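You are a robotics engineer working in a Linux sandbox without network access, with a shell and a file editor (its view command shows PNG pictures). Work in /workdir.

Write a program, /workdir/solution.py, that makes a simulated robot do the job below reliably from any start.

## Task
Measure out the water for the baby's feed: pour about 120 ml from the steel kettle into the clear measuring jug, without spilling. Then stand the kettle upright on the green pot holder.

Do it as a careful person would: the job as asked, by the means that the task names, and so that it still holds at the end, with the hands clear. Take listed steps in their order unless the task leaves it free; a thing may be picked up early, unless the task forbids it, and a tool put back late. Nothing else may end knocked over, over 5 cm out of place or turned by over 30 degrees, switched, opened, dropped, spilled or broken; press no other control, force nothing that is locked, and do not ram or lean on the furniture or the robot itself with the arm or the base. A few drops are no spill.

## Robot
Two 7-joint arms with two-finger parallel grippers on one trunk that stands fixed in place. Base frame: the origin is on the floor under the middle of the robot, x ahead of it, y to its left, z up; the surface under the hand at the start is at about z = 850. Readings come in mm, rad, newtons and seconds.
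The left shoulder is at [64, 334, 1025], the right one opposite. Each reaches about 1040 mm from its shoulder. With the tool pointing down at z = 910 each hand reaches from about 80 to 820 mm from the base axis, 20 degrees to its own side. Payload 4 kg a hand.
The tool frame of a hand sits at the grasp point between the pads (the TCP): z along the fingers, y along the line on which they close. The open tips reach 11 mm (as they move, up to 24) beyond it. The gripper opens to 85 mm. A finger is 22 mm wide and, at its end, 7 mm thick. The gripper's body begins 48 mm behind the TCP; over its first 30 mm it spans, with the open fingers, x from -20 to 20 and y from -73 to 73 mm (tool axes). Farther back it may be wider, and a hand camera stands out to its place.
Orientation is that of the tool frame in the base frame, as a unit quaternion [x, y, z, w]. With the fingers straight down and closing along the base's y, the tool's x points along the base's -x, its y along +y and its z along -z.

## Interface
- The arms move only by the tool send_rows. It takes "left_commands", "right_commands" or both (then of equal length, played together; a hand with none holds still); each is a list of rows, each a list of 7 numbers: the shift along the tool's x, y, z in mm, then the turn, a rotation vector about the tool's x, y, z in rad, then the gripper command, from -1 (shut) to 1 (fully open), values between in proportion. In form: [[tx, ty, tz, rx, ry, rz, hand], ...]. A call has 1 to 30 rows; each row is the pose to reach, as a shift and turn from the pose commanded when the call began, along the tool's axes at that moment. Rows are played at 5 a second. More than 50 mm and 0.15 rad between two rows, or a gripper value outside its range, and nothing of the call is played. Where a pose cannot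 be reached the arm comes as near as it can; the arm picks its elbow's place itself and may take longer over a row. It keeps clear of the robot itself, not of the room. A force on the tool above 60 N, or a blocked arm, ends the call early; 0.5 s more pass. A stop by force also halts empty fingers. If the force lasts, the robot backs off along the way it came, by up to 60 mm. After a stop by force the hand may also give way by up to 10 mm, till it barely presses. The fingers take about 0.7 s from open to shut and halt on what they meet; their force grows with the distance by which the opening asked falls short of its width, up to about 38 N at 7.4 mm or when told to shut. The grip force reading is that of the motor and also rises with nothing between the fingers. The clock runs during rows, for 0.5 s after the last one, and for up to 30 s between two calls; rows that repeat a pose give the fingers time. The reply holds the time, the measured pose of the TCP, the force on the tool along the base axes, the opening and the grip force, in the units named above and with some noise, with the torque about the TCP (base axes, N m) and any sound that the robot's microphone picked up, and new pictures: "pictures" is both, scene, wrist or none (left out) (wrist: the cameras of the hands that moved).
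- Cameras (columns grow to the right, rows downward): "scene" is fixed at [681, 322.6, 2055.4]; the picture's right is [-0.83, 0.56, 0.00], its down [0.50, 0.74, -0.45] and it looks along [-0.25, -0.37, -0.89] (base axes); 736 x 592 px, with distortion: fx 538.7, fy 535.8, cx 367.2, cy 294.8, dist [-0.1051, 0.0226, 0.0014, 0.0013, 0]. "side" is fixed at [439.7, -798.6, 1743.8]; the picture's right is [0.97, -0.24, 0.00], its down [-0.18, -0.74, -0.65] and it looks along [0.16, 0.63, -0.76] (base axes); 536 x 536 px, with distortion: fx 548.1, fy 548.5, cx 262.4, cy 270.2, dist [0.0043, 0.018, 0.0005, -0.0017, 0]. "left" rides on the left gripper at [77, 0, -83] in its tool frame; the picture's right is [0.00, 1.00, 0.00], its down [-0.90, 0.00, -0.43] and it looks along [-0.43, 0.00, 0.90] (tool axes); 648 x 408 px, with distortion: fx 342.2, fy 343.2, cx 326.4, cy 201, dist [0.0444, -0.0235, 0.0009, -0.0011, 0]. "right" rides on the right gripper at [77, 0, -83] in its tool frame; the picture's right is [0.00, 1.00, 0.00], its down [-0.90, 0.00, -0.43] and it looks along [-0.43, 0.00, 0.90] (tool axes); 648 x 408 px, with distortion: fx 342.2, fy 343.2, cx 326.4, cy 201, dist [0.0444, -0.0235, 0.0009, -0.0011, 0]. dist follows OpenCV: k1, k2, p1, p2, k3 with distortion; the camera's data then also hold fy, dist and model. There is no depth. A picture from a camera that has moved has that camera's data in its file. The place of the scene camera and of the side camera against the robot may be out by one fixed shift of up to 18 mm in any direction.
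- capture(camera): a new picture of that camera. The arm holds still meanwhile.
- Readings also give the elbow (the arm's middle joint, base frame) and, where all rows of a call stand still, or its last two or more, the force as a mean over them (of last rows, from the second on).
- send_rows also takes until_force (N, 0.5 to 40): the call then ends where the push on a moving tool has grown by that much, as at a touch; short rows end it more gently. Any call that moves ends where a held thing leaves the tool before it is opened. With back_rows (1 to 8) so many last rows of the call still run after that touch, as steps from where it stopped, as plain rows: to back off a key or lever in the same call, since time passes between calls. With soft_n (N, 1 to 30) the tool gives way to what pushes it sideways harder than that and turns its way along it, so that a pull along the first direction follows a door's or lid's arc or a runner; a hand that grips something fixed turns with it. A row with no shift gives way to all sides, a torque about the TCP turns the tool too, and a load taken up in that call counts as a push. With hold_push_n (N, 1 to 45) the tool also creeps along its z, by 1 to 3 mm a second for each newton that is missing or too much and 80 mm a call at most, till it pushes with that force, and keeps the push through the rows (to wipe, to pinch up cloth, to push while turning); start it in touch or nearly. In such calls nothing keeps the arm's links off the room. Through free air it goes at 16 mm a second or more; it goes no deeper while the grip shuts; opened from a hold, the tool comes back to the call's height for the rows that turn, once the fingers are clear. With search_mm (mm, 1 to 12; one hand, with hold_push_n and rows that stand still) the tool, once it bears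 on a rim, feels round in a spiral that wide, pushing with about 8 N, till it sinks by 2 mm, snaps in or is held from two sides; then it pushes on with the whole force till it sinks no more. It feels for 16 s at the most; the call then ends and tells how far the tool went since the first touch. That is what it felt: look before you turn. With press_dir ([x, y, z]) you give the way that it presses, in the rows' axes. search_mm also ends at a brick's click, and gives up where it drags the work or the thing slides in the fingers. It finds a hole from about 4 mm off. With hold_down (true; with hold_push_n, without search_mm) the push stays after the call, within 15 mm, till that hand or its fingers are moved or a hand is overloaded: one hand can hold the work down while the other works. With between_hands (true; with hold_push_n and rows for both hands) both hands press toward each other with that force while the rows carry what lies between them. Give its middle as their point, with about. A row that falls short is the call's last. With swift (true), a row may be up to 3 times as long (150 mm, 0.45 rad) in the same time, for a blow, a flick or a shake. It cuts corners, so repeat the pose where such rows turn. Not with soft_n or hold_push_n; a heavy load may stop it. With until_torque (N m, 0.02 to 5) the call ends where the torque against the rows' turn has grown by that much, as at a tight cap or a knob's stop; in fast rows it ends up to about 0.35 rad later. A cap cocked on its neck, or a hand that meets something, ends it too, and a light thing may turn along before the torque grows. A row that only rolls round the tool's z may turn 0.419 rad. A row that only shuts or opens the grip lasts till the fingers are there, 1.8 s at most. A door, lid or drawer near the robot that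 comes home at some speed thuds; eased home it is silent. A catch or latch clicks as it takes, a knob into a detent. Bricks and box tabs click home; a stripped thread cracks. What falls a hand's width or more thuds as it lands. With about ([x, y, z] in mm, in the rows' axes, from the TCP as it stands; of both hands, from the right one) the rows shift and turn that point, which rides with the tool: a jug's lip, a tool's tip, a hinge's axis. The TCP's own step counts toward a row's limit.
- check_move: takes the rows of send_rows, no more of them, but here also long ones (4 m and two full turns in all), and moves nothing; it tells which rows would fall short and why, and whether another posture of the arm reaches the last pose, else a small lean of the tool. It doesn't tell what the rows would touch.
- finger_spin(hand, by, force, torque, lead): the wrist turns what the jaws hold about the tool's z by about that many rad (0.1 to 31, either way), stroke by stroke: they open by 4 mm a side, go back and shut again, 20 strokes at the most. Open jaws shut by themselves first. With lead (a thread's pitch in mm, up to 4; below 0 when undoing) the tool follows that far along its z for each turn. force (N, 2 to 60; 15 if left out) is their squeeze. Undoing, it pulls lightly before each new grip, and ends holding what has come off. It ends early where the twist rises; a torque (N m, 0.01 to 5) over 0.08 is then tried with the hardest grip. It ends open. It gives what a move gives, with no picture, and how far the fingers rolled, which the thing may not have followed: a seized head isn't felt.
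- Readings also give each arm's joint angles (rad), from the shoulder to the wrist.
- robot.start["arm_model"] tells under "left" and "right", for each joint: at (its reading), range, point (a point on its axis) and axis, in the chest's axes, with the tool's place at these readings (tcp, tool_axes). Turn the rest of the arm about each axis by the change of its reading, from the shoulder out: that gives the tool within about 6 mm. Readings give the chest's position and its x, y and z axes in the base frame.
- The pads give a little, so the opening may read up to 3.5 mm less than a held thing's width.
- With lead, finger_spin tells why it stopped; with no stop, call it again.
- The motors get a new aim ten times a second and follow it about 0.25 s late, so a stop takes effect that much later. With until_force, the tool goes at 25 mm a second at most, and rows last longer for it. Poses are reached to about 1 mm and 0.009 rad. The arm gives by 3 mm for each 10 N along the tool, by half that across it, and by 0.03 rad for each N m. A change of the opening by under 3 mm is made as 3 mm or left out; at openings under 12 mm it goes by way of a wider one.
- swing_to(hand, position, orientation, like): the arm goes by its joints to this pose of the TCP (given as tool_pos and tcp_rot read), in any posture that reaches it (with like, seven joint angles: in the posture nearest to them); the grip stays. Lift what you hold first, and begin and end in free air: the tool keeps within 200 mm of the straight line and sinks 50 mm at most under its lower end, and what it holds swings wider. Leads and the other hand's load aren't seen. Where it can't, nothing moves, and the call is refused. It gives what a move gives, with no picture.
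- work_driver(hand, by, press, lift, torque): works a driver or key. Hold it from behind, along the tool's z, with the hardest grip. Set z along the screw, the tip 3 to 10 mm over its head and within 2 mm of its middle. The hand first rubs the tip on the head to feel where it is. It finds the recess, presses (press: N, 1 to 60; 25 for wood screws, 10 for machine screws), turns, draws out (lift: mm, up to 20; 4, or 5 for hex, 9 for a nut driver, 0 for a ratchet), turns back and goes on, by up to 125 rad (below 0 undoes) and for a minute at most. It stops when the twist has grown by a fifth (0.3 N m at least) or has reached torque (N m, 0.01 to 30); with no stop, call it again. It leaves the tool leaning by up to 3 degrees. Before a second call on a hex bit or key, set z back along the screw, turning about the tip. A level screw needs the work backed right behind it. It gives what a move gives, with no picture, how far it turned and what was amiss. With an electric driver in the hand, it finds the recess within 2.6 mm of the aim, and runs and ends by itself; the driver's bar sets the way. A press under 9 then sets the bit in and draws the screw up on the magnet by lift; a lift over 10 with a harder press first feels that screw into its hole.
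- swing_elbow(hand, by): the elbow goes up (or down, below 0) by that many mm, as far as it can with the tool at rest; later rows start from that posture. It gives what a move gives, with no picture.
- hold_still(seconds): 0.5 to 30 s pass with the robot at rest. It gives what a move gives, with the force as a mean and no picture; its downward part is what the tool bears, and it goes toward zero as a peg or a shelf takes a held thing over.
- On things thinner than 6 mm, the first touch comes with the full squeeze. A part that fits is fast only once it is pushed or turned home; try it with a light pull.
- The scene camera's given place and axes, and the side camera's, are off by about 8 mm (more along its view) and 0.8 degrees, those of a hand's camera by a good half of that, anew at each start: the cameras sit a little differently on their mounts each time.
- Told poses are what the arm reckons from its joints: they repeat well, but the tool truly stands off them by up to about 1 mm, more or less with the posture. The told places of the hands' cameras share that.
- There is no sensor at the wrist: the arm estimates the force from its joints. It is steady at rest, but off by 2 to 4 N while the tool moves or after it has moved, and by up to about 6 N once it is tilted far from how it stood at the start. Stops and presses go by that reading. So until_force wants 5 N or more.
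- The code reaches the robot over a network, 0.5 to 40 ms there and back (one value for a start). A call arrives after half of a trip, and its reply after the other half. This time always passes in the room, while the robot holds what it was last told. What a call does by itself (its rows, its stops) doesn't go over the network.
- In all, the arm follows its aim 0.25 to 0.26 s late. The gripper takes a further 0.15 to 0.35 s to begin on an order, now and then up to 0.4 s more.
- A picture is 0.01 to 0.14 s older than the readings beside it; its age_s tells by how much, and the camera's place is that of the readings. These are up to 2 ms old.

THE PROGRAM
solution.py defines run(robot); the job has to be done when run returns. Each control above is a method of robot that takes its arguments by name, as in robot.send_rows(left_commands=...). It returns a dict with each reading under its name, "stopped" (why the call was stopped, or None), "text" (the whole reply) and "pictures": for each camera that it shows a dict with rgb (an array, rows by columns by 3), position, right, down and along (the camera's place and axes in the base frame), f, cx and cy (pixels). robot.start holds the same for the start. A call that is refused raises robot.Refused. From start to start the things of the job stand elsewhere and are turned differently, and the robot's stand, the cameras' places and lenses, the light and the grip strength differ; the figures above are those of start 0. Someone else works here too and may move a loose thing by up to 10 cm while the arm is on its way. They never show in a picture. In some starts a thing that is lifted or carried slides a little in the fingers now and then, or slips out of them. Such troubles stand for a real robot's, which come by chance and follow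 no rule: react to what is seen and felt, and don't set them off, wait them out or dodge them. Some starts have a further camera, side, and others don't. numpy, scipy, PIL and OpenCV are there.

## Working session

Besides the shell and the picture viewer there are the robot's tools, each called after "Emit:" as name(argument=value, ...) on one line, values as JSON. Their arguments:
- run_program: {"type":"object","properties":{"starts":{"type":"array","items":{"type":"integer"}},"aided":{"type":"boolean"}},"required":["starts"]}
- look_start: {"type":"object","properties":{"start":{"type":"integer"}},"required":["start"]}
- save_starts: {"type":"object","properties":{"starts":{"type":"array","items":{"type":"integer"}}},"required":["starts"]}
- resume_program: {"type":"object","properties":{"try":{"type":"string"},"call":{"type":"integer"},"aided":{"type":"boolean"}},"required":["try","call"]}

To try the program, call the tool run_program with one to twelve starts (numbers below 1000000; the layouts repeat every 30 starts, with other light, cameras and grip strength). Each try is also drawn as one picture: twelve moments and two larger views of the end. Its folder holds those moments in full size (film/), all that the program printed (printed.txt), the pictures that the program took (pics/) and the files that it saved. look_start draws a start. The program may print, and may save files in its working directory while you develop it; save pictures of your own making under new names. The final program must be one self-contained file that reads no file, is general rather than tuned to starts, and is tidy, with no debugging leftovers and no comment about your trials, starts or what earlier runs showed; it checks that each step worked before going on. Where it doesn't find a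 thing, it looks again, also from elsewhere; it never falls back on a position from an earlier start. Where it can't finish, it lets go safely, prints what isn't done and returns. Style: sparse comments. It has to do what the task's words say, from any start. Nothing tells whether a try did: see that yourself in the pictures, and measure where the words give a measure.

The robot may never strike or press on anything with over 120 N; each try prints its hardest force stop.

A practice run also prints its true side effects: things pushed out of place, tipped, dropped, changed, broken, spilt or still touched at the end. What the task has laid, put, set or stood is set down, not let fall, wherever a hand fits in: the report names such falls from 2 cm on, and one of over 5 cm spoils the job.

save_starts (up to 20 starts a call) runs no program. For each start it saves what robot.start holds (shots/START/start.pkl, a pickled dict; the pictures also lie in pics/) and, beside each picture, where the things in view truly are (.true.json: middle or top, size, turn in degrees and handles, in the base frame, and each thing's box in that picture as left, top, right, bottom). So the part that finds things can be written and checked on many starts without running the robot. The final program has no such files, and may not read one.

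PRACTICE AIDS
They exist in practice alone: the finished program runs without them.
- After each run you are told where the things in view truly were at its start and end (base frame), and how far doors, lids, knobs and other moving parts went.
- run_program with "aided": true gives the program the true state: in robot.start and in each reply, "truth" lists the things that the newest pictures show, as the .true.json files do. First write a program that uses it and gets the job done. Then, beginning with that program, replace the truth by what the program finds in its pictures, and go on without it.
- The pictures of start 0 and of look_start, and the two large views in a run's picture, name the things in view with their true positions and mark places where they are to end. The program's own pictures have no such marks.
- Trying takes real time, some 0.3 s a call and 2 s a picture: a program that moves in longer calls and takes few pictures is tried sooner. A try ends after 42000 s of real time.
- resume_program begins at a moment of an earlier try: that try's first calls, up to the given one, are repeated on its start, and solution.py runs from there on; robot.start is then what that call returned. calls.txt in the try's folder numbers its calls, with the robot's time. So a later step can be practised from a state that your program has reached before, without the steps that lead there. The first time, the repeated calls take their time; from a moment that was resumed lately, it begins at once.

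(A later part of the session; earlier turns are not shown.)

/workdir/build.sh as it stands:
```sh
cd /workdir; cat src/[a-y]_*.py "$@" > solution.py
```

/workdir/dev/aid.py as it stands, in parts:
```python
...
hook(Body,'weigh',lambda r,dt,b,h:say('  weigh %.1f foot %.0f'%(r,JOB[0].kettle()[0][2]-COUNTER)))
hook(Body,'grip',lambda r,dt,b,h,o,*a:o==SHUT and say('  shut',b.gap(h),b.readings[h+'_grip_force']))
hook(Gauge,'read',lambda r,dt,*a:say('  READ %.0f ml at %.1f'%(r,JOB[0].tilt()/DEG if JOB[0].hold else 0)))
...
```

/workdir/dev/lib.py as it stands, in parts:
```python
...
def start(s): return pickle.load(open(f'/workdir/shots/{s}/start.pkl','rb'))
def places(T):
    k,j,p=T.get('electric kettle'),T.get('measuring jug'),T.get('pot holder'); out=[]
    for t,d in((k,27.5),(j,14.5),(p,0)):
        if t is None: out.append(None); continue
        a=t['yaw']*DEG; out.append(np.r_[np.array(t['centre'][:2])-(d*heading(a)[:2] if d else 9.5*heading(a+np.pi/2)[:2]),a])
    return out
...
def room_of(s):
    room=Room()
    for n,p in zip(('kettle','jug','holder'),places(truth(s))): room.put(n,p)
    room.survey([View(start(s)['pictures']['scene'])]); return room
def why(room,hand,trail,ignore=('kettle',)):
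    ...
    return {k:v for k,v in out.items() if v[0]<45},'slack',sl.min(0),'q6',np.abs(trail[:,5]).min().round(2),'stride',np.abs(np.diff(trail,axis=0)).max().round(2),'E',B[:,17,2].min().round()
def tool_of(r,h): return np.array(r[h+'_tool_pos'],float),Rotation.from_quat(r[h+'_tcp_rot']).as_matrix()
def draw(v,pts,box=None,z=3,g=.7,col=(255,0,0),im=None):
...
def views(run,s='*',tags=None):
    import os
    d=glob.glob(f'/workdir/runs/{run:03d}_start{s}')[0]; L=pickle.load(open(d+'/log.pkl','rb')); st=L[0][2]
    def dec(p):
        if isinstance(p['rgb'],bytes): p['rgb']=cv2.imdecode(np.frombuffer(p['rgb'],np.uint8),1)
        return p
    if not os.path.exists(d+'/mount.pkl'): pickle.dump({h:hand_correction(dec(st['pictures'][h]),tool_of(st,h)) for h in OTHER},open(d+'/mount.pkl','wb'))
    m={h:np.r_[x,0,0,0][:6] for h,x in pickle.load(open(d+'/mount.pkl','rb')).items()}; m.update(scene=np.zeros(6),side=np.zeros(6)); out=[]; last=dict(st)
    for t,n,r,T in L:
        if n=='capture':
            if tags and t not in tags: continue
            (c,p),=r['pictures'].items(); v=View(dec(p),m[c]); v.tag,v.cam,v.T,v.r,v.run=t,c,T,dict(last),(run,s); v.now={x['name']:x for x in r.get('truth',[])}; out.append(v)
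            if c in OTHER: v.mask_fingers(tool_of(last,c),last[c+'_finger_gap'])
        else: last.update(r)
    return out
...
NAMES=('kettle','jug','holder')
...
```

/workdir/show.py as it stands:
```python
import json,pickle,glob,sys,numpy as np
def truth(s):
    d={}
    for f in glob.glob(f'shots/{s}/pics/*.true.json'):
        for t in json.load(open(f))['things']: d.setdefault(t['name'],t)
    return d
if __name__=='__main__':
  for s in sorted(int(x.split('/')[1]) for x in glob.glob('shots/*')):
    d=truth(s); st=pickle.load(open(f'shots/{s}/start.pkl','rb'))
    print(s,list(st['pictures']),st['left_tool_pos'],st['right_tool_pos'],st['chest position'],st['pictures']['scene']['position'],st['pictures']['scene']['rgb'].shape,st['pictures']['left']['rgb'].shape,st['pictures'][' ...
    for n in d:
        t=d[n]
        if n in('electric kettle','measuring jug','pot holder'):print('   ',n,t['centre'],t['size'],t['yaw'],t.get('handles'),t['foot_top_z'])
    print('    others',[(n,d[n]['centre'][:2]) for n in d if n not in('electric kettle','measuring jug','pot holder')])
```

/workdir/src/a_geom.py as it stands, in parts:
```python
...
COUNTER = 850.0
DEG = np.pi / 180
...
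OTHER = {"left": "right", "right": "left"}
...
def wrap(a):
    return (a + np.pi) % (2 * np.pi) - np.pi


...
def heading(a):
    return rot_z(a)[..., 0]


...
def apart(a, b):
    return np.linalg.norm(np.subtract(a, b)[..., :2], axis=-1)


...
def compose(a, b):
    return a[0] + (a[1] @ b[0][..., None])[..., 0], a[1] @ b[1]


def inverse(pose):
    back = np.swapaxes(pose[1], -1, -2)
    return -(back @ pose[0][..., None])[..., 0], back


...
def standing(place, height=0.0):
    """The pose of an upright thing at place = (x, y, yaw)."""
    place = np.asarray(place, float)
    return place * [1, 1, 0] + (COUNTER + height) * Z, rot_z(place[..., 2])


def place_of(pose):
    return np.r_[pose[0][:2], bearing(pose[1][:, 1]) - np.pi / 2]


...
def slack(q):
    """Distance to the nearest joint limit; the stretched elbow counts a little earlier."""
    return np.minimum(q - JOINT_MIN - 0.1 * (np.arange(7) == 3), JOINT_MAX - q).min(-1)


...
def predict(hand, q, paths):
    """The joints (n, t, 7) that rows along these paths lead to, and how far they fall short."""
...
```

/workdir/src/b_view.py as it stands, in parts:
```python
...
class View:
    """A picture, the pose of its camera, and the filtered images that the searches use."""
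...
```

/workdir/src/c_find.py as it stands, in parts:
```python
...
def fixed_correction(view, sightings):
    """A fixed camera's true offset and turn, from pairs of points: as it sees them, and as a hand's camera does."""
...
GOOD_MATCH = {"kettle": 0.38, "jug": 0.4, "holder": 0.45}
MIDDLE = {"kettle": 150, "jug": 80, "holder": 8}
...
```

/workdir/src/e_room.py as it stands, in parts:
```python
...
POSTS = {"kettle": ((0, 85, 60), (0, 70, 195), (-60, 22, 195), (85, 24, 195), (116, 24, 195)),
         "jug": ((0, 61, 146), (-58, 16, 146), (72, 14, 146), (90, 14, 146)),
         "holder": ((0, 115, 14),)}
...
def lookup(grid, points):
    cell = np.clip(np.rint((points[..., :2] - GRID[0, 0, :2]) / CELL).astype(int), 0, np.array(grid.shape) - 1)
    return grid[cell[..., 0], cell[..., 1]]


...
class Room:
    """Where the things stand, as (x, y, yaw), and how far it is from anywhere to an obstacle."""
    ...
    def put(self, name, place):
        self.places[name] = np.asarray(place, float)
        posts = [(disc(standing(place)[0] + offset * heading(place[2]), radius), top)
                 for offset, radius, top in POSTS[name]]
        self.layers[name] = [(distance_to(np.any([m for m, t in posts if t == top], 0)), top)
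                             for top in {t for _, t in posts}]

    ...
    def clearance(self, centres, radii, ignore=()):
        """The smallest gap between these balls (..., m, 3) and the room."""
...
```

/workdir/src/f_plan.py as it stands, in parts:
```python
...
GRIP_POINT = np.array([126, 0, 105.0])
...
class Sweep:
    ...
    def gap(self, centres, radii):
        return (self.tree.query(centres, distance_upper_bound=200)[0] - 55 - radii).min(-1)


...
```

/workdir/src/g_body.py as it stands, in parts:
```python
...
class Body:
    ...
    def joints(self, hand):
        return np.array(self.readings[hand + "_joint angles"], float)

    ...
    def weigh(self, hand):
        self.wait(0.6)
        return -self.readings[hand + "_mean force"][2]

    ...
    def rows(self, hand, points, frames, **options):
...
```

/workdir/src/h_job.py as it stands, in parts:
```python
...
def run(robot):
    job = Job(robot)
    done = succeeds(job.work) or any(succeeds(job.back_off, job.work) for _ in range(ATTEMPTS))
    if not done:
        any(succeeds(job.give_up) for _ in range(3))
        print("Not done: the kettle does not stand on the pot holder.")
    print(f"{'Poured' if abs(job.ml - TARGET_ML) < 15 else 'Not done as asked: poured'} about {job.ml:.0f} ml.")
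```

```bash
cd /workdir && export OMP_NUM_THREADS=1 && cat > /tmp/al.py <<'E'
exec(open('/workdir/dev/lib.py').read())
for s in range(int(sys.argv[1]),30,2):
    T=dict(zip(NAMES,places(truth(s)))); o='%2d'%s
    for cam in('scene','side'):
        P=start(s)['pictures'][cam]; v=View(P); S=[]; e0=[]
        for n,t in T.items():
            if t is None: continue
            p,m=find(v,n,t,80)
            if m>GOOD_MATCH[n]: S.append(standing([p,t],MIDDLE[n])[0]); e0.append('%s%d'%(n[0],apart(p,t)))
        c=fixed_correction(v,S); v=View(P,c); e1=[]
        for n,t in T.items():
            if t is None: continue
            p,m=find(v,n,t,80); e1.append('%s%d/%.2f'%(n[0],apart(p,t),m))
        o+=' | %s %s -> %s'%(cam,' '.join(e0),' '.join(e1))
    print(o,flush=True)
E
(python /tmp/al.py 0 > /tmp/a0.txt & python /tmp/al.py 1 > /tmp/a1.txt; wait); sort -n /tmp/a0.txt /tmp/a1.txt
cat > dev/mock.py <<'E'
# kinematic stand-in for the robot, to exercise the job's logic and planning offline
exec(open('/workdir/dev/lib.py').read())
import traceback
hand_correction=lambda *a: np.zeros(6)
class Mock:
    class Refused(Exception): pass
    def __init__(s,n,things=None,events={}):
        s.start=start(n); s.r={k:v for k,v in s.start.items() if k!='pictures'}; s.t=0; s.calls=0; s.pics=0
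        s.q={h:np.array(s.r[h+'_joint angles']) for h in OTHER}; s.aim={h:tool_of(s.r,h) for h in OTHER}; s.gap=dict.fromkeys(OTHER,85.)
        s.P=things or dict(zip(NAMES,places(truth(n)))); s.K=standing(s.P['kettle']); s.held=None; s.ml=0; s.events=dict(events); s.maxtilt=0
    def reply(s,dt,stopped=None):
        s.t+=dt; s.calls+=1
        if s.held:
            h,g=s.held; s.K=compose(s.aim[h],inverse(g)); s.P['kettle']=place_of(s.K); tilt=np.arctan2(*s.K[1][2,::2])/DEG
            s.ml+=max((tilt-68)*22-s.ml,0)*(1-np.exp(-dt/3))
        r={'stopped':stopped,'clock':s.t}
        for h in OTHER:
            p,R=s.aim[h]; w=11*(bool(s.held) and s.held[0]==h and s.K[0][2]>COUNTER+s.floor()+1)
            r.update({h+'_tool_pos':p,h+'_tcp_rot':Rotation.from_matrix(R).as_quat(),h+'_joint angles':s.q[h],h+'_finger_gap':s.gap[h],h+'_mean force':[0,0,-w],h+'_grip_force':0})
        return r
    def floor(s): return 12*(apart(s.P['kettle'],s.P['holder'])<150)
    def capture(s,camera): s.pics+=1; return {'pictures':{camera:s.start['pictures'][camera]}}
    def hold_still(s,seconds): return s.reply(seconds)
    def swing_to(s,hand,position,orientation,like):
        s.q[hand]=np.array(like); s.aim[hand]=np.array(position),Rotation.from_quat(orientation).as_matrix(); return s.reply(2)
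    def send_rows(s,until_force=None,**k):
        (n,rows),=k.items(); h=n.split('_')[0]; rows=np.array(rows); stopped=None; assert len(rows)<=30 and abs(rows[:,6]).max()<=1
        assert np.linalg.norm(np.diff(np.r_[[np.zeros(7)],rows][:,:3],axis=0),axis=1).max()<=50
        P=compose(s.aim[h],(rows[:,:3],Rotation.from_rotvec(rows[:,3:6]).as_matrix()))
        if until_force and s.held:
            low=np.nonzero(compose(P,inverse(s.held[1]))[0][:,2]<COUNTER+s.floor())[0]
            if len(low): P=tuple(x[:low[0]+1] for x in P); stopped='touch'
        T,miss=predict(h,s.q[h],[P]); s.q[h]=T[0,-1]; s.aim[h]=P[0][-1],P[1][-1]
        if miss[0]>8 or slack(T[0]).min()<0: print('   MOCK: rows short',h,miss.round(),slack(T[0]).min().round(2))
        o=(rows[-1,6]+1)*42.5
        if o<1 and not s.held:
            g=compose(inverse(s.K),s.aim[h]); pinch=abs(g[1][1,2])<.5
            ok=np.linalg.norm(g[0]-GRIP_POINT)<20 or pinch
            if ok: s.held=h,g
            s.gap[h]=(40 if pinch else 27.4) if ok else 0
        elif o>=1:
            s.gap[h]=o
            if s.held and s.held[0]==h: s.held=None; s.K=standing(s.P['kettle'],s.floor())
        return s.reply(len(P[0])/5+.5,stopped)
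def trial(n,things=None,loud=False,moves={}):
    global find,track,Gauge
    m=Mock(n,things); count={}
    def find(view,name,around,radius,height=0,allowed=None):
        count[name]=count.get(name,0)+1
        if (name,count[name]) in moves: m.P[name]=m.P[name]+moves[name,count[name]]; m.K=m.K if m.held else standing(m.P['kettle'])
        return (m.P[name].copy(),.7) if apart(m.P[name],around)<radius else (np.array(around,float),.1)
    def track(views,expected): return m.K,.7
    class Gauge:
        def __init__(s,*a): s.ml=m.ml
        jug_in_place=lambda s,v:True
        speckle=lambda s,v:.02+.05*(m.ml>s.ml+1)
        def read(s,v): steps.append(round(m.ml)); return m.ml
    steps=[]; saved={}
    for f in 'take_kettle tow_kettle pour put_aside put_on_holder back_off give_up search'.split():
        saved[f]=getattr(Job,f); setattr(Job,f,lambda s,*a,f=f:(steps.append(f.replace('_kettle','')[:9]),saved[f](s,*a))[1])
    t=time.time()
    try: run(m)
    except Exception: traceback.print_exc(file=sys.stdout)
    for f in saved: setattr(Job,f,saved[f])
    print(n,'ml %.0f off %.0f'%(m.ml,apart(m.P['kettle'],m.P['holder'])),'t %.0f calls %d pics %d cpu %.0f'%(m.t,m.calls,m.pics,time.time()-t),*steps[3:],flush=True)
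    return m
if __name__=='__main__':
    for n in map(int,sys.argv[1:]): trial(n)
E
(python dev/mock.py 0 1 > /tmp/m0.txt 2>&1 & python dev/mock.py 22 25 > /tmp/m1.txt 2>&1; wait); cat /tmp/m0.txt /tmp/m1.txt
```

```text
 0 | scene k18 j16 h16 -> k0/0.86 j1/0.77 h1/0.95 | side k14 j12 h29 -> k1/0.89 j1/0.87 h2/0.55
 1 | scene k12 j14 h11 -> k1/0.82 j1/0.62 h1/0.95 | side k25 j22 h12 -> k1/0.83 j0/0.64 h0/0.93
 2 | scene k10 j16 h18 -> k2/0.81 j2/0.94 h1/0.93 | side k29 j32 h29 -> k2/0.67 j2/0.53 h2/0.96
 3 | scene k15 j16 h19 -> k1/0.77 j0/0.77 h2/0.92 | side k39 j26 h15 -> k0/0.67 j1/0.63 h0/0.90
 4 | scene k20 j18 h21 -> k1/0.79 j1/0.78 h1/0.88 | side h9 -> k36/0.17 j1/0.32 h0/0.76
 5 | scene k10 j5 h3 -> k2/0.76 j1/0.90 h0/0.90 | side k8 j11 h15 -> k1/0.91 j1/0.83 h1/0.94
 6 | scene k14 j22 h20 -> k1/0.70 j2/0.55 h2/0.96 | side k13 j16 h16 -> k2/0.87 j1/0.81 h1/0.92
 7 | scene k19 j24 h27 -> k1/0.76 j1/0.73 h0/0.96 | side k9 j15 h15 -> k1/0.77 j0/0.65 h1/0.95
 8 | scene k21 j15 h6 -> k2/0.83 j2/0.64 h1/0.89 | side k43 j30 h16 -> k0/0.74 j0/0.71 h1/0.90
 9 | scene k5 j5 h16 -> k2/0.86 j0/0.79 h1/0.91 | side k17 j17 h15 -> k2/0.81 j0/0.86 h3/0.94
10 | scene k4 j1 h1 -> k1/0.68 j1/0.74 h0/0.89 | side k32 j24 h16 -> k1/0.77 j0/0.73 h1/0.89
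11 | scene k13 j14 h18 -> k0/0.80 j0/0.84 h1/0.93 | side k12 j11 h13 -> k1/0.79 j0/0.70 h0/0.97
12 | scene k12 j14 h9 -> k0/0.81 j1/0.53 h0/0.91 | side k13 h17 -> k0/0.65 j4/0.31 h0/0.96
13 | scene k36 j32 -> k2/0.80 j1/0.81 h9/0.41 | side k12 j22 h25 -> k0/0.74 j2/0.52 h1/0.94
14 | scene k34 j38 -> k2/0.84 j4/0.79 h10/0.36 | side k7 j8 h8 -> k0/0.84 j0/0.43 h0/0.94
15 | scene k21 j14 h20 -> k1/0.80 j1/0.74 h1/0.95 | side k13 j8 h7 -> k0/0.67 j1/0.68 h0/0.96
16 | scene k29 j27 h27 -> k0/0.87 j0/0.64 h1/0.92 | side k19 j14 h8 -> k2/0.80 j1/0.79 h1/0.93
17 | scene k20 j28 h35 -> k0/0.84 j0/0.83 h2/0.92 | side k30 j30 h38 -> k2/0.68 j3/0.52 h0/0.95
18 | scene k10 j12 h16 -> k1/0.79 j0/0.86 h1/0.91 | side k22 j12 h8 -> k2/0.73 j0/0.85 h1/0.84
19 | scene k16 j16 h15 -> k1/0.79 j0/0.90 h0/0.96 | side k9 j10 h19 -> k1/0.90 j0/0.60 h0/0.56
20 | scene k17 j14 h15 -> k0/0.79 j0/0.80 h1/0.91 | side k6 j7 h8 -> k0/0.82 j0/0.79 h1/0.93
21 | scene k28 j35 h42 -> k0/0.85 j1/0.84 h1/0.93 | side k19 j22 h22 -> k1/0.90 j1/0.78 h1/0.96
22 | scene k28 j23 h22 -> k1/0.75 j0/0.74 h1/0.91 | side k5 j2 h3 -> k1/0.80 j0/0.65 h1/0.88
23 | scene k6 j6 h8 -> k2/0.81 j1/0.87 h0/0.84 | side k9 j11 h9 -> k0/0.80 j2/0.76 h1/0.93
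24 | scene k24 j21 h20 -> k1/0.87 j0/0.55 h0/0.94 | side k29 j20 h16 -> k0/0.85 j0/0.78 h0/0.96
25 | scene k18 j18 h19 -> k0/0.78 j2/0.93 h1/0.93 | side k20 j14 h3 -> k2/0.86 j0/0.81 h1/0.90
26 | scene k32 j26 h26 -> k1/0.84 j1/0.81 h1/0.88 | side k12 j13 h12 -> k1/0.80 j1/0.84 h1/0.96
27 | scene k9 j8 h10 -> k1/0.78 j1/0.76 h1/0.93 | side k38 j31 h25 -> k2/0.88 j1/0.88 h0/0.89
28 | scene k8 j5 h12 -> k2/0.88 j0/0.78 h0/0.89 | side k6 j9 h9 -> k0/0.72 j1/0.84 h0/0.92
29 | scene k11 j8 h10 -> k1/0.86 j1/0.89 h0/0.95 | side k9 j10 h10 -> k1/0.82 j0/0.83 h1/0.95
Traceback (most recent call last):
  File "/workdir/dev/mock.py", line 62, in trial
    try: run(m)
         ~~~^^^
  File "/workdir/src/h_job.py", line 435, in run
    done = succeeds(job.work) or any(succeeds(job.back_off, job.work) for _ in range(ATTEMPTS))
           ~~~~~~~~^^^^^^^^^^
  File "/workdir/src/h_job.py", line 426, in succeeds
    step()
    ~~~~^^
  File "/workdir/src/h_job.py", line 401, in work
    self.orient()
    ~~~~~~~~~~~^^
  File "/workdir/src/h_job.py", line 147, in orient
    self.search(name)
    ~~~~~~~~~~~^^^^^^
  File "/workdir/dev/mock.py", line 60, in <lambda>
    saved[f]=getattr(Job,f); setattr(Job,f,lambda s,*a,f=f:(steps.append(f.replace('_kettle','')[:9]),saved[f](s,*a))[1])
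                                                                                                      ~~~~~~~~^^^^^^
  File "/workdir/src/h_job.py", line 127, in search
    if not hand or not self.locate(name, hand, lead, 260, height=height):
                       ~~~~~~~~~~~^^^^^^^^^^^^^^^^^^^^^^^^^^^^^^^^^^^^^^
  File "/workdir/src/h_job.py", line 87, in locate
    view = self.body.view(camera)
  File "/workdir/src/g_body.py", line 32, in view
    view.mask_fingers(self.tool(camera), self.gap(camera))
    ~~~~~~~~~~~~~~~~~^^^^^^^^^^^^^^^^^^^^^^^^^^^^^^^^^^^^^
  File "/workdir/src/b_view.py", line 38, in mask_fingers
    cv2.fillConvexPoly(self.open, cv2.convexHull(pixels[pixels[:, 0] > -999].astype(np.int32)), 0)
    ~~~~~~~~~~~~~~~~~~^^^^^^^^^^^^^^^^^^^^^^^^^^^^^^^^^^^^^^^^^^^^^^^^^^^^^^^^^^^^^^^^^^^^^^^^^^^^
cv2.error: OpenCV(4.12.0) /io/opencv/modules/imgproc/src/drawing.cpp:2404: error: (-215:Assertion failed) points.checkVector(2, CV_32S) >= 0 in function 'fillConvexPoly'

0 ml 0 off 728 t 16 calls 8 pics 5 cpu 3
Traceback (most recent call last):
  File "/workdir/dev/mock.py", line 62, in trial
    try: run(m)
         ~~~^^^
  File "/workdir/src/h_job.py", line 435, in run
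    done = succeeds(job.work) or any(succeeds(job.back_off, job.work) for _ in range(ATTEMPTS))
           ~~~~~~~~^^^^^^^^^^
  File "/workdir/src/h_job.py", line 426, in succeeds
    step()
    ~~~~^^
  File "/workdir/src/h_job.py", line 401, in work
    self.orient()
    ~~~~~~~~~~~^^
  File "/workdir/src/h_job.py", line 147, in orient
    self.search(name)
    ~~~~~~~~~~~^^^^^^
  File "/workdir/dev/mock.py", line 60, in <lambda>
    saved[f]=getattr(Job,f); setattr(Job,f,lambda s,*a,f=f:(steps.append(f.replace('_kettle','')[:9]),saved[f](s,*a))[1])
                                                                                                      ~~~~~~~~^^^^^^
  File "/workdir/src/h_job.py", line 127, in search
    if not hand or not self.locate(name, hand, lead, 260, height=height):
                       ~~~~~~~~~~~^^^^^^^^^^^^^^^^^^^^^^^^^^^^^^^^^^^^^^
  File "/workdir/src/h_job.py", line 87, in locate
    view = self.body.view(camera)
  File "/workdir/src/g_body.py", line 32, in view
    view.mask_fingers(self.tool(camera), self.gap(camera))
    ~~~~~~~~~~~~~~~~~^^^^^^^^^^^^^^^^^^^^^^^^^^^^^^^^^^^^^
  File "/workdir/src/b_view.py", line 38, in mask_fingers
    cv2.fillConvexPoly(self.open, cv2.convexHull(pixels[pixels[:, 0] > -999].astype(np.int32)), 0)
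    ~~~~~~~~~~~~~~~~~~^^^^^^^^^^^^^^^^^^^^^^^^^^^^^^^^^^^^^^^^^^^^^^^^^^^^^^^^^^^^^^^^^^^^^^^^^^^^
cv2.error: OpenCV(4.12.0) /io/opencv/modules/imgproc/src/drawing.cpp:2404: error: (-215:Assertion failed) points.checkVector(2, CV_32S) >= 0 in function 'fillConvexPoly'

1 ml 0 off 800 t 14 calls 7 pics 5 cpu 3
Traceback (most recent call last):
  File "/workdir/dev/mock.py", line 62, in trial
    try: run(m)
         ~~~^^^
  File "/workdir/src/h_job.py", line 435, in run
    done = succeeds(job.work) or any(succeeds(job.back_off, job.work) for _ in range(ATTEMPTS))
           ~~~~~~~~^^^^^^^^^^
  File "/workdir/src/h_job.py", line 426, in succeeds
    step()
    ~~~~^^
  File "/workdir/src/h_job.py", line 401, in work
    self.orient()
    ~~~~~~~~~~~^^
  File "/workdir/src/h_job.py", line 147, in orient
    self.search(name)
    ~~~~~~~~~~~^^^^^^
  File "/workdir/dev/mock.py", line 60, in <lambda>
    saved[f]=getattr(Job,f); setattr(Job,f,lambda s,*a,f=f:(steps.append(f.replace('_kettle','')[:9]),saved[f](s,*a))[1])
                                                                                                      ~~~~~~~~^^^^^^
  File "/workdir/src/h_job.py", line 127, in search
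    if not hand or not self.locate(name, hand, lead, 260, height=height):
                       ~~~~~~~~~~~^^^^^^^^^^^^^^^^^^^^^^^^^^^^^^^^^^^^^^
  File "/workdir/src/h_job.py", line 87, in locate
    view = self.body.view(camera)
  File "/workdir/src/g_body.py", line 32, in view
    view.mask_fingers(self.tool(camera), self.gap(camera))
    ~~~~~~~~~~~~~~~~~^^^^^^^^^^^^^^^^^^^^^^^^^^^^^^^^^^^^^
  File "/workdir/src/b_view.py", line 38, in mask_fingers
    cv2.fillConvexPoly(self.open, cv2.convexHull(pixels[pixels[:, 0] > -999].astype(np.int32)), 0)
    ~~~~~~~~~~~~~~~~~~^^^^^^^^^^^^^^^^^^^^^^^^^^^^^^^^^^^^^^^^^^^^^^^^^^^^^^^^^^^^^^^^^^^^^^^^^^^^
cv2.error: OpenCV(4.12.0) /io/opencv/modules/imgproc/src/drawing.cpp:2404: error: (-215:Assertion failed) points.checkVector(2, CV_32S) >= 0 in function 'fillConvexPoly'

22 ml 0 off 655 t 20 calls 10 pics 7 cpu 3
Traceback (most recent call last):
  File "/workdir/dev/mock.py", line 62, in trial
    try: run(m)
         ~~~^^^
  File "/workdir/src/h_job.py", line 435, in run
    done = succeeds(job.work) or any(succeeds(job.back_off, job.work) for _ in range(ATTEMPTS))
           ~~~~~~~~^^^^^^^^^^
  File "/workdir/src/h_job.py", line 426, in succeeds
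    step()
    ~~~~^^
  File "/workdir/src/h_job.py", line 406, in work
    self.take_kettle()
    ~~~~~~~~~~~~~~~~^^
  File "/workdir/dev/mock.py", line 60, in <lambda>
    saved[f]=getattr(Job,f); setattr(Job,f,lambda s,*a,f=f:(steps.append(f.replace('_kettle','')[:9]),saved[f](s,*a))[1])
                                                                                                      ~~~~~~~~^^^^^^
  File "/workdir/src/h_job.py", line 253, in take_kettle
    self.tow_kettle()
    ~~~~~~~~~~~~~~~^^
  File "/workdir/dev/mock.py", line 60, in <lambda>
    saved[f]=getattr(Job,f); setattr(Job,f,lambda s,*a,f=f:(steps.append(f.replace('_kettle','')[:9]),saved[f](s,*a))[1])
                                                                                                      ~~~~~~~~^^^^^^
  File "/workdir/src/h_job.py", line 248, in tow_kettle
    self.search("kettle")
    ~~~~~~~~~~~^^^^^^^^^^
  File "/workdir/dev/mock.py", line 60, in <lambda>
    saved[f]=getattr(Job,f); setattr(Job,f,lambda s,*a,f=f:(steps.append(f.replace('_kettle','')[:9]),saved[f](s,*a))[1])
                                                                                                      ~~~~~~~~^^^^^^
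  File "/workdir/src/h_job.py", line 127, in search
    if not hand or not self.locate(name, hand, lead, 260, height=height):
                       ~~~~~~~~~~~^^^^^^^^^^^^^^^^^^^^^^^^^^^^^^^^^^^^^^
  File "/workdir/src/h_job.py", line 87, in locate
    view = self.body.view(camera)
  File "/workdir/src/g_body.py", line 32, in view
    view.mask_fingers(self.tool(camera), self.gap(camera))
    ~~~~~~~~~~~~~~~~~^^^^^^^^^^^^^^^^^^^^^^^^^^^^^^^^^^^^^
  File "/workdir/src/b_view.py", line 38, in mask_fingers
    cv2.fillConvexPoly(self.open, cv2.convexHull(pixels[pixels[:, 0] > -999].astype(np.int32)), 0)
    ~~~~~~~~~~~~~~~~~~^^^^^^^^^^^^^^^^^^^^^^^^^^^^^^^^^^^^^^^^^^^^^^^^^^^^^^^^^^^^^^^^^^^^^^^^^^^^
cv2.error: OpenCV(4.12.0) /io/opencv/modules/imgproc/src/drawing.cpp:2404: error: (-215:Assertion failed) points.checkVector(2, CV_32S) >= 0 in function 'fillConvexPoly'

25 ml 0 off 625 t 47 calls 24 pics 17 cpu 11 take tow search
```

```bash
cd /workdir && export OMP_NUM_THREADS=1 && sed -i 's/^hand_correction=lambda \*a: np.zeros(6)/hand_correction=lambda *a: np.zeros(6); View.mask_fingers=lambda *a: None/' dev/mock.py && (python dev/mock.py $(seq 0 2 29) > /tmp/m0.txt 2>&1 & python dev/mock.py $(seq 1 2 29) > /tmp/m1.txt 2>&1; wait); cat /tmp/m0.txt /tmp/m1.txt | grep -v '^Poured'
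```

```text
0 ml 118 off 0 t 184 calls 107 pics 99 cpu 16 take tow search take pour 10 66 101 113 118 118 put_on_ho search
2 ml 118 off 0 t 224 calls 127 pics 108 cpu 12 take pour 10 66 101 113 118 118 put_on_ho put_aside search take put_on_ho search
4 ml 118 off 0 t 164 calls 95 pics 93 cpu 11 take pour 10 66 101 113 118 118 put_on_ho search
6 ml 118 off 0 t 177 calls 101 pics 99 cpu 18 take tow search take pour 10 66 101 113 118 118 put_on_ho search
8 ml 116 off 0 t 217 calls 123 pics 105 cpu 12 take pour 3 50 86 112 116 116 put_on_ho put_aside search take put_on_ho search
10 ml 118 off 0 t 219 calls 125 pics 108 cpu 12 take pour 10 66 101 113 118 118 put_on_ho put_aside search take put_on_ho search
12 ml 116 off 0 t 189 calls 108 pics 96 cpu 15 take tow search take pour 3 50 86 112 116 116 put_on_ho search
14 ml 118 off 0 t 150 calls 88 pics 93 cpu 10 take pour 10 66 101 113 118 118 put_on_ho search
16 ml 116 off 0 t 165 calls 95 pics 90 cpu 10 take pour 3 50 86 112 116 116 put_on_ho search
18 ml 116 off 0 t 204 calls 117 pics 103 cpu 13 take pour 3 50 86 112 116 116 put_on_ho put_aside search take put_on_ho search
20 ml 118 off 0 t 146 calls 86 pics 93 cpu 12 take pour 10 66 101 113 118 118 put_on_ho search
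22 ml 118 off 0 t 221 calls 126 pics 108 cpu 13 take pour 10 66 101 113 118 118 put_on_ho put_aside search take put_on_ho search
24 ml 118 off 0 t 166 calls 96 pics 93 cpu 11 take pour 10 66 101 113 118 118 put_on_ho search
26 ml 118 off 0 t 172 calls 99 pics 93 cpu 13 take pour 10 66 101 113 118 118 put_on_ho search
28 ml 116 off 0 t 218 calls 124 pics 105 cpu 14 take pour 3 50 86 112 116 116 put_on_ho put_aside search take put_on_ho search
1 ml 116 off 0 t 215 calls 122 pics 103 cpu 13 take pour 3 50 86 112 116 116 put_on_ho put_aside search take put_on_ho search
3 ml 116 off 0 t 214 calls 122 pics 105 cpu 12 take pour 3 50 86 112 116 116 put_on_ho put_aside search take put_on_ho search
5 ml 118 off 0 t 154 calls 90 pics 93 cpu 10 take pour 10 66 101 113 118 118 put_on_ho search
7 ml 116 off 0 t 237 calls 133 pics 109 cpu 18 take tow search take pour 3 50 86 112 116 116 put_on_ho put_aside search take put_on_ho search
9 ml 116 off 0 t 220 calls 125 pics 105 cpu 12 take pour 3 50 86 112 116 116 put_on_ho put_aside search take put_on_ho search
11 ml 116 off 0 t 185 calls 105 pics 96 cpu 17 take tow search take pour 3 50 86 112 116 116 put_on_ho search
13 ml 118 off 0 t 182 calls 104 pics 93 cpu 9 take pour 10 66 101 113 118 118 put_on_ho search
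15 ml 116 off 0 t 177 calls 101 pics 90 cpu 10 take pour 3 50 86 112 116 116 put_on_ho search
17 ml 116 off 0 t 215 calls 122 pics 105 cpu 11 take pour 3 50 86 112 116 116 put_on_ho put_aside search take put_on_ho search
19 ml 118 off 0 t 152 calls 89 pics 91 cpu 11 take pour 10 66 101 113 118 118 put_on_ho search
21 ml 118 off 0 t 187 calls 107 pics 99 cpu 20 take tow search take pour 10 66 101 113 118 118 put_on_ho search
23 ml 118 off 0 t 211 calls 121 pics 108 cpu 14 take pour 10 66 101 113 118 118 put_on_ho put_aside search take put_on_ho search
25 ml 116 off 0 t 238 calls 134 pics 109 cpu 20 take tow search take pour 3 50 86 112 116 116 put_on_ho put_aside search take put_on_ho search
27 ml 118 off 0 t 166 calls 96 pics 93 cpu 11 take pour 10 66 101 113 118 118 put_on_ho search
29 ml 116 off 0 t 209 calls 119 pics 105 cpu 11 take pour 3 50 86 112 116 116 put_on_ho put_aside search take put_on_ho search
```

```bash
cd /workdir && cat > dev/rand.py <<'E'
__name__='x'; exec(open('/workdir/dev/mock.py').read())
real=Room.survey
def layout(seed):
    n=seed%30; g=np.random.default_rng(seed); room=room_of(n); P=dict(room.places)
    for name in NAMES:
        for _ in range(200):
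            p=P[name]+np.r_[g.uniform(0,100)*heading(g.uniform(0,7))[:2],g.uniform(-3.2,3.2)]
            balls=np.array([[*(standing(p,20)[0]+o*heading(p[2])),r] for o,r,_ in POSTS[name]])
            if room.clearance(balls[:,:3],balls[:,3],(name,'counter'))>25 and lookup(room.footing,p)>100: room.put(name,p); break
    return n,room
for seed in map(int,sys.argv[1:]):
    Room.survey=real; n,room=layout(seed)
    def survey(s,views): s.layers['room']=room.layers['room']; s.footing,s.off_counter=room.footing,room.off_counter
    Room.survey=survey; print('seed',seed,*['%s %d'%(p[:2].round(),wrap(p[2])/DEG) for p in room.places.values()]); trial(n,dict(room.places))
E
export OMP_NUM_THREADS=1; nohup nice python dev/rand.py $(seq 100 219) > /tmp/rand.txt 2>&1 &
cd /workdir; sh build.sh dev/aid.py
```

```text
(no output)
```

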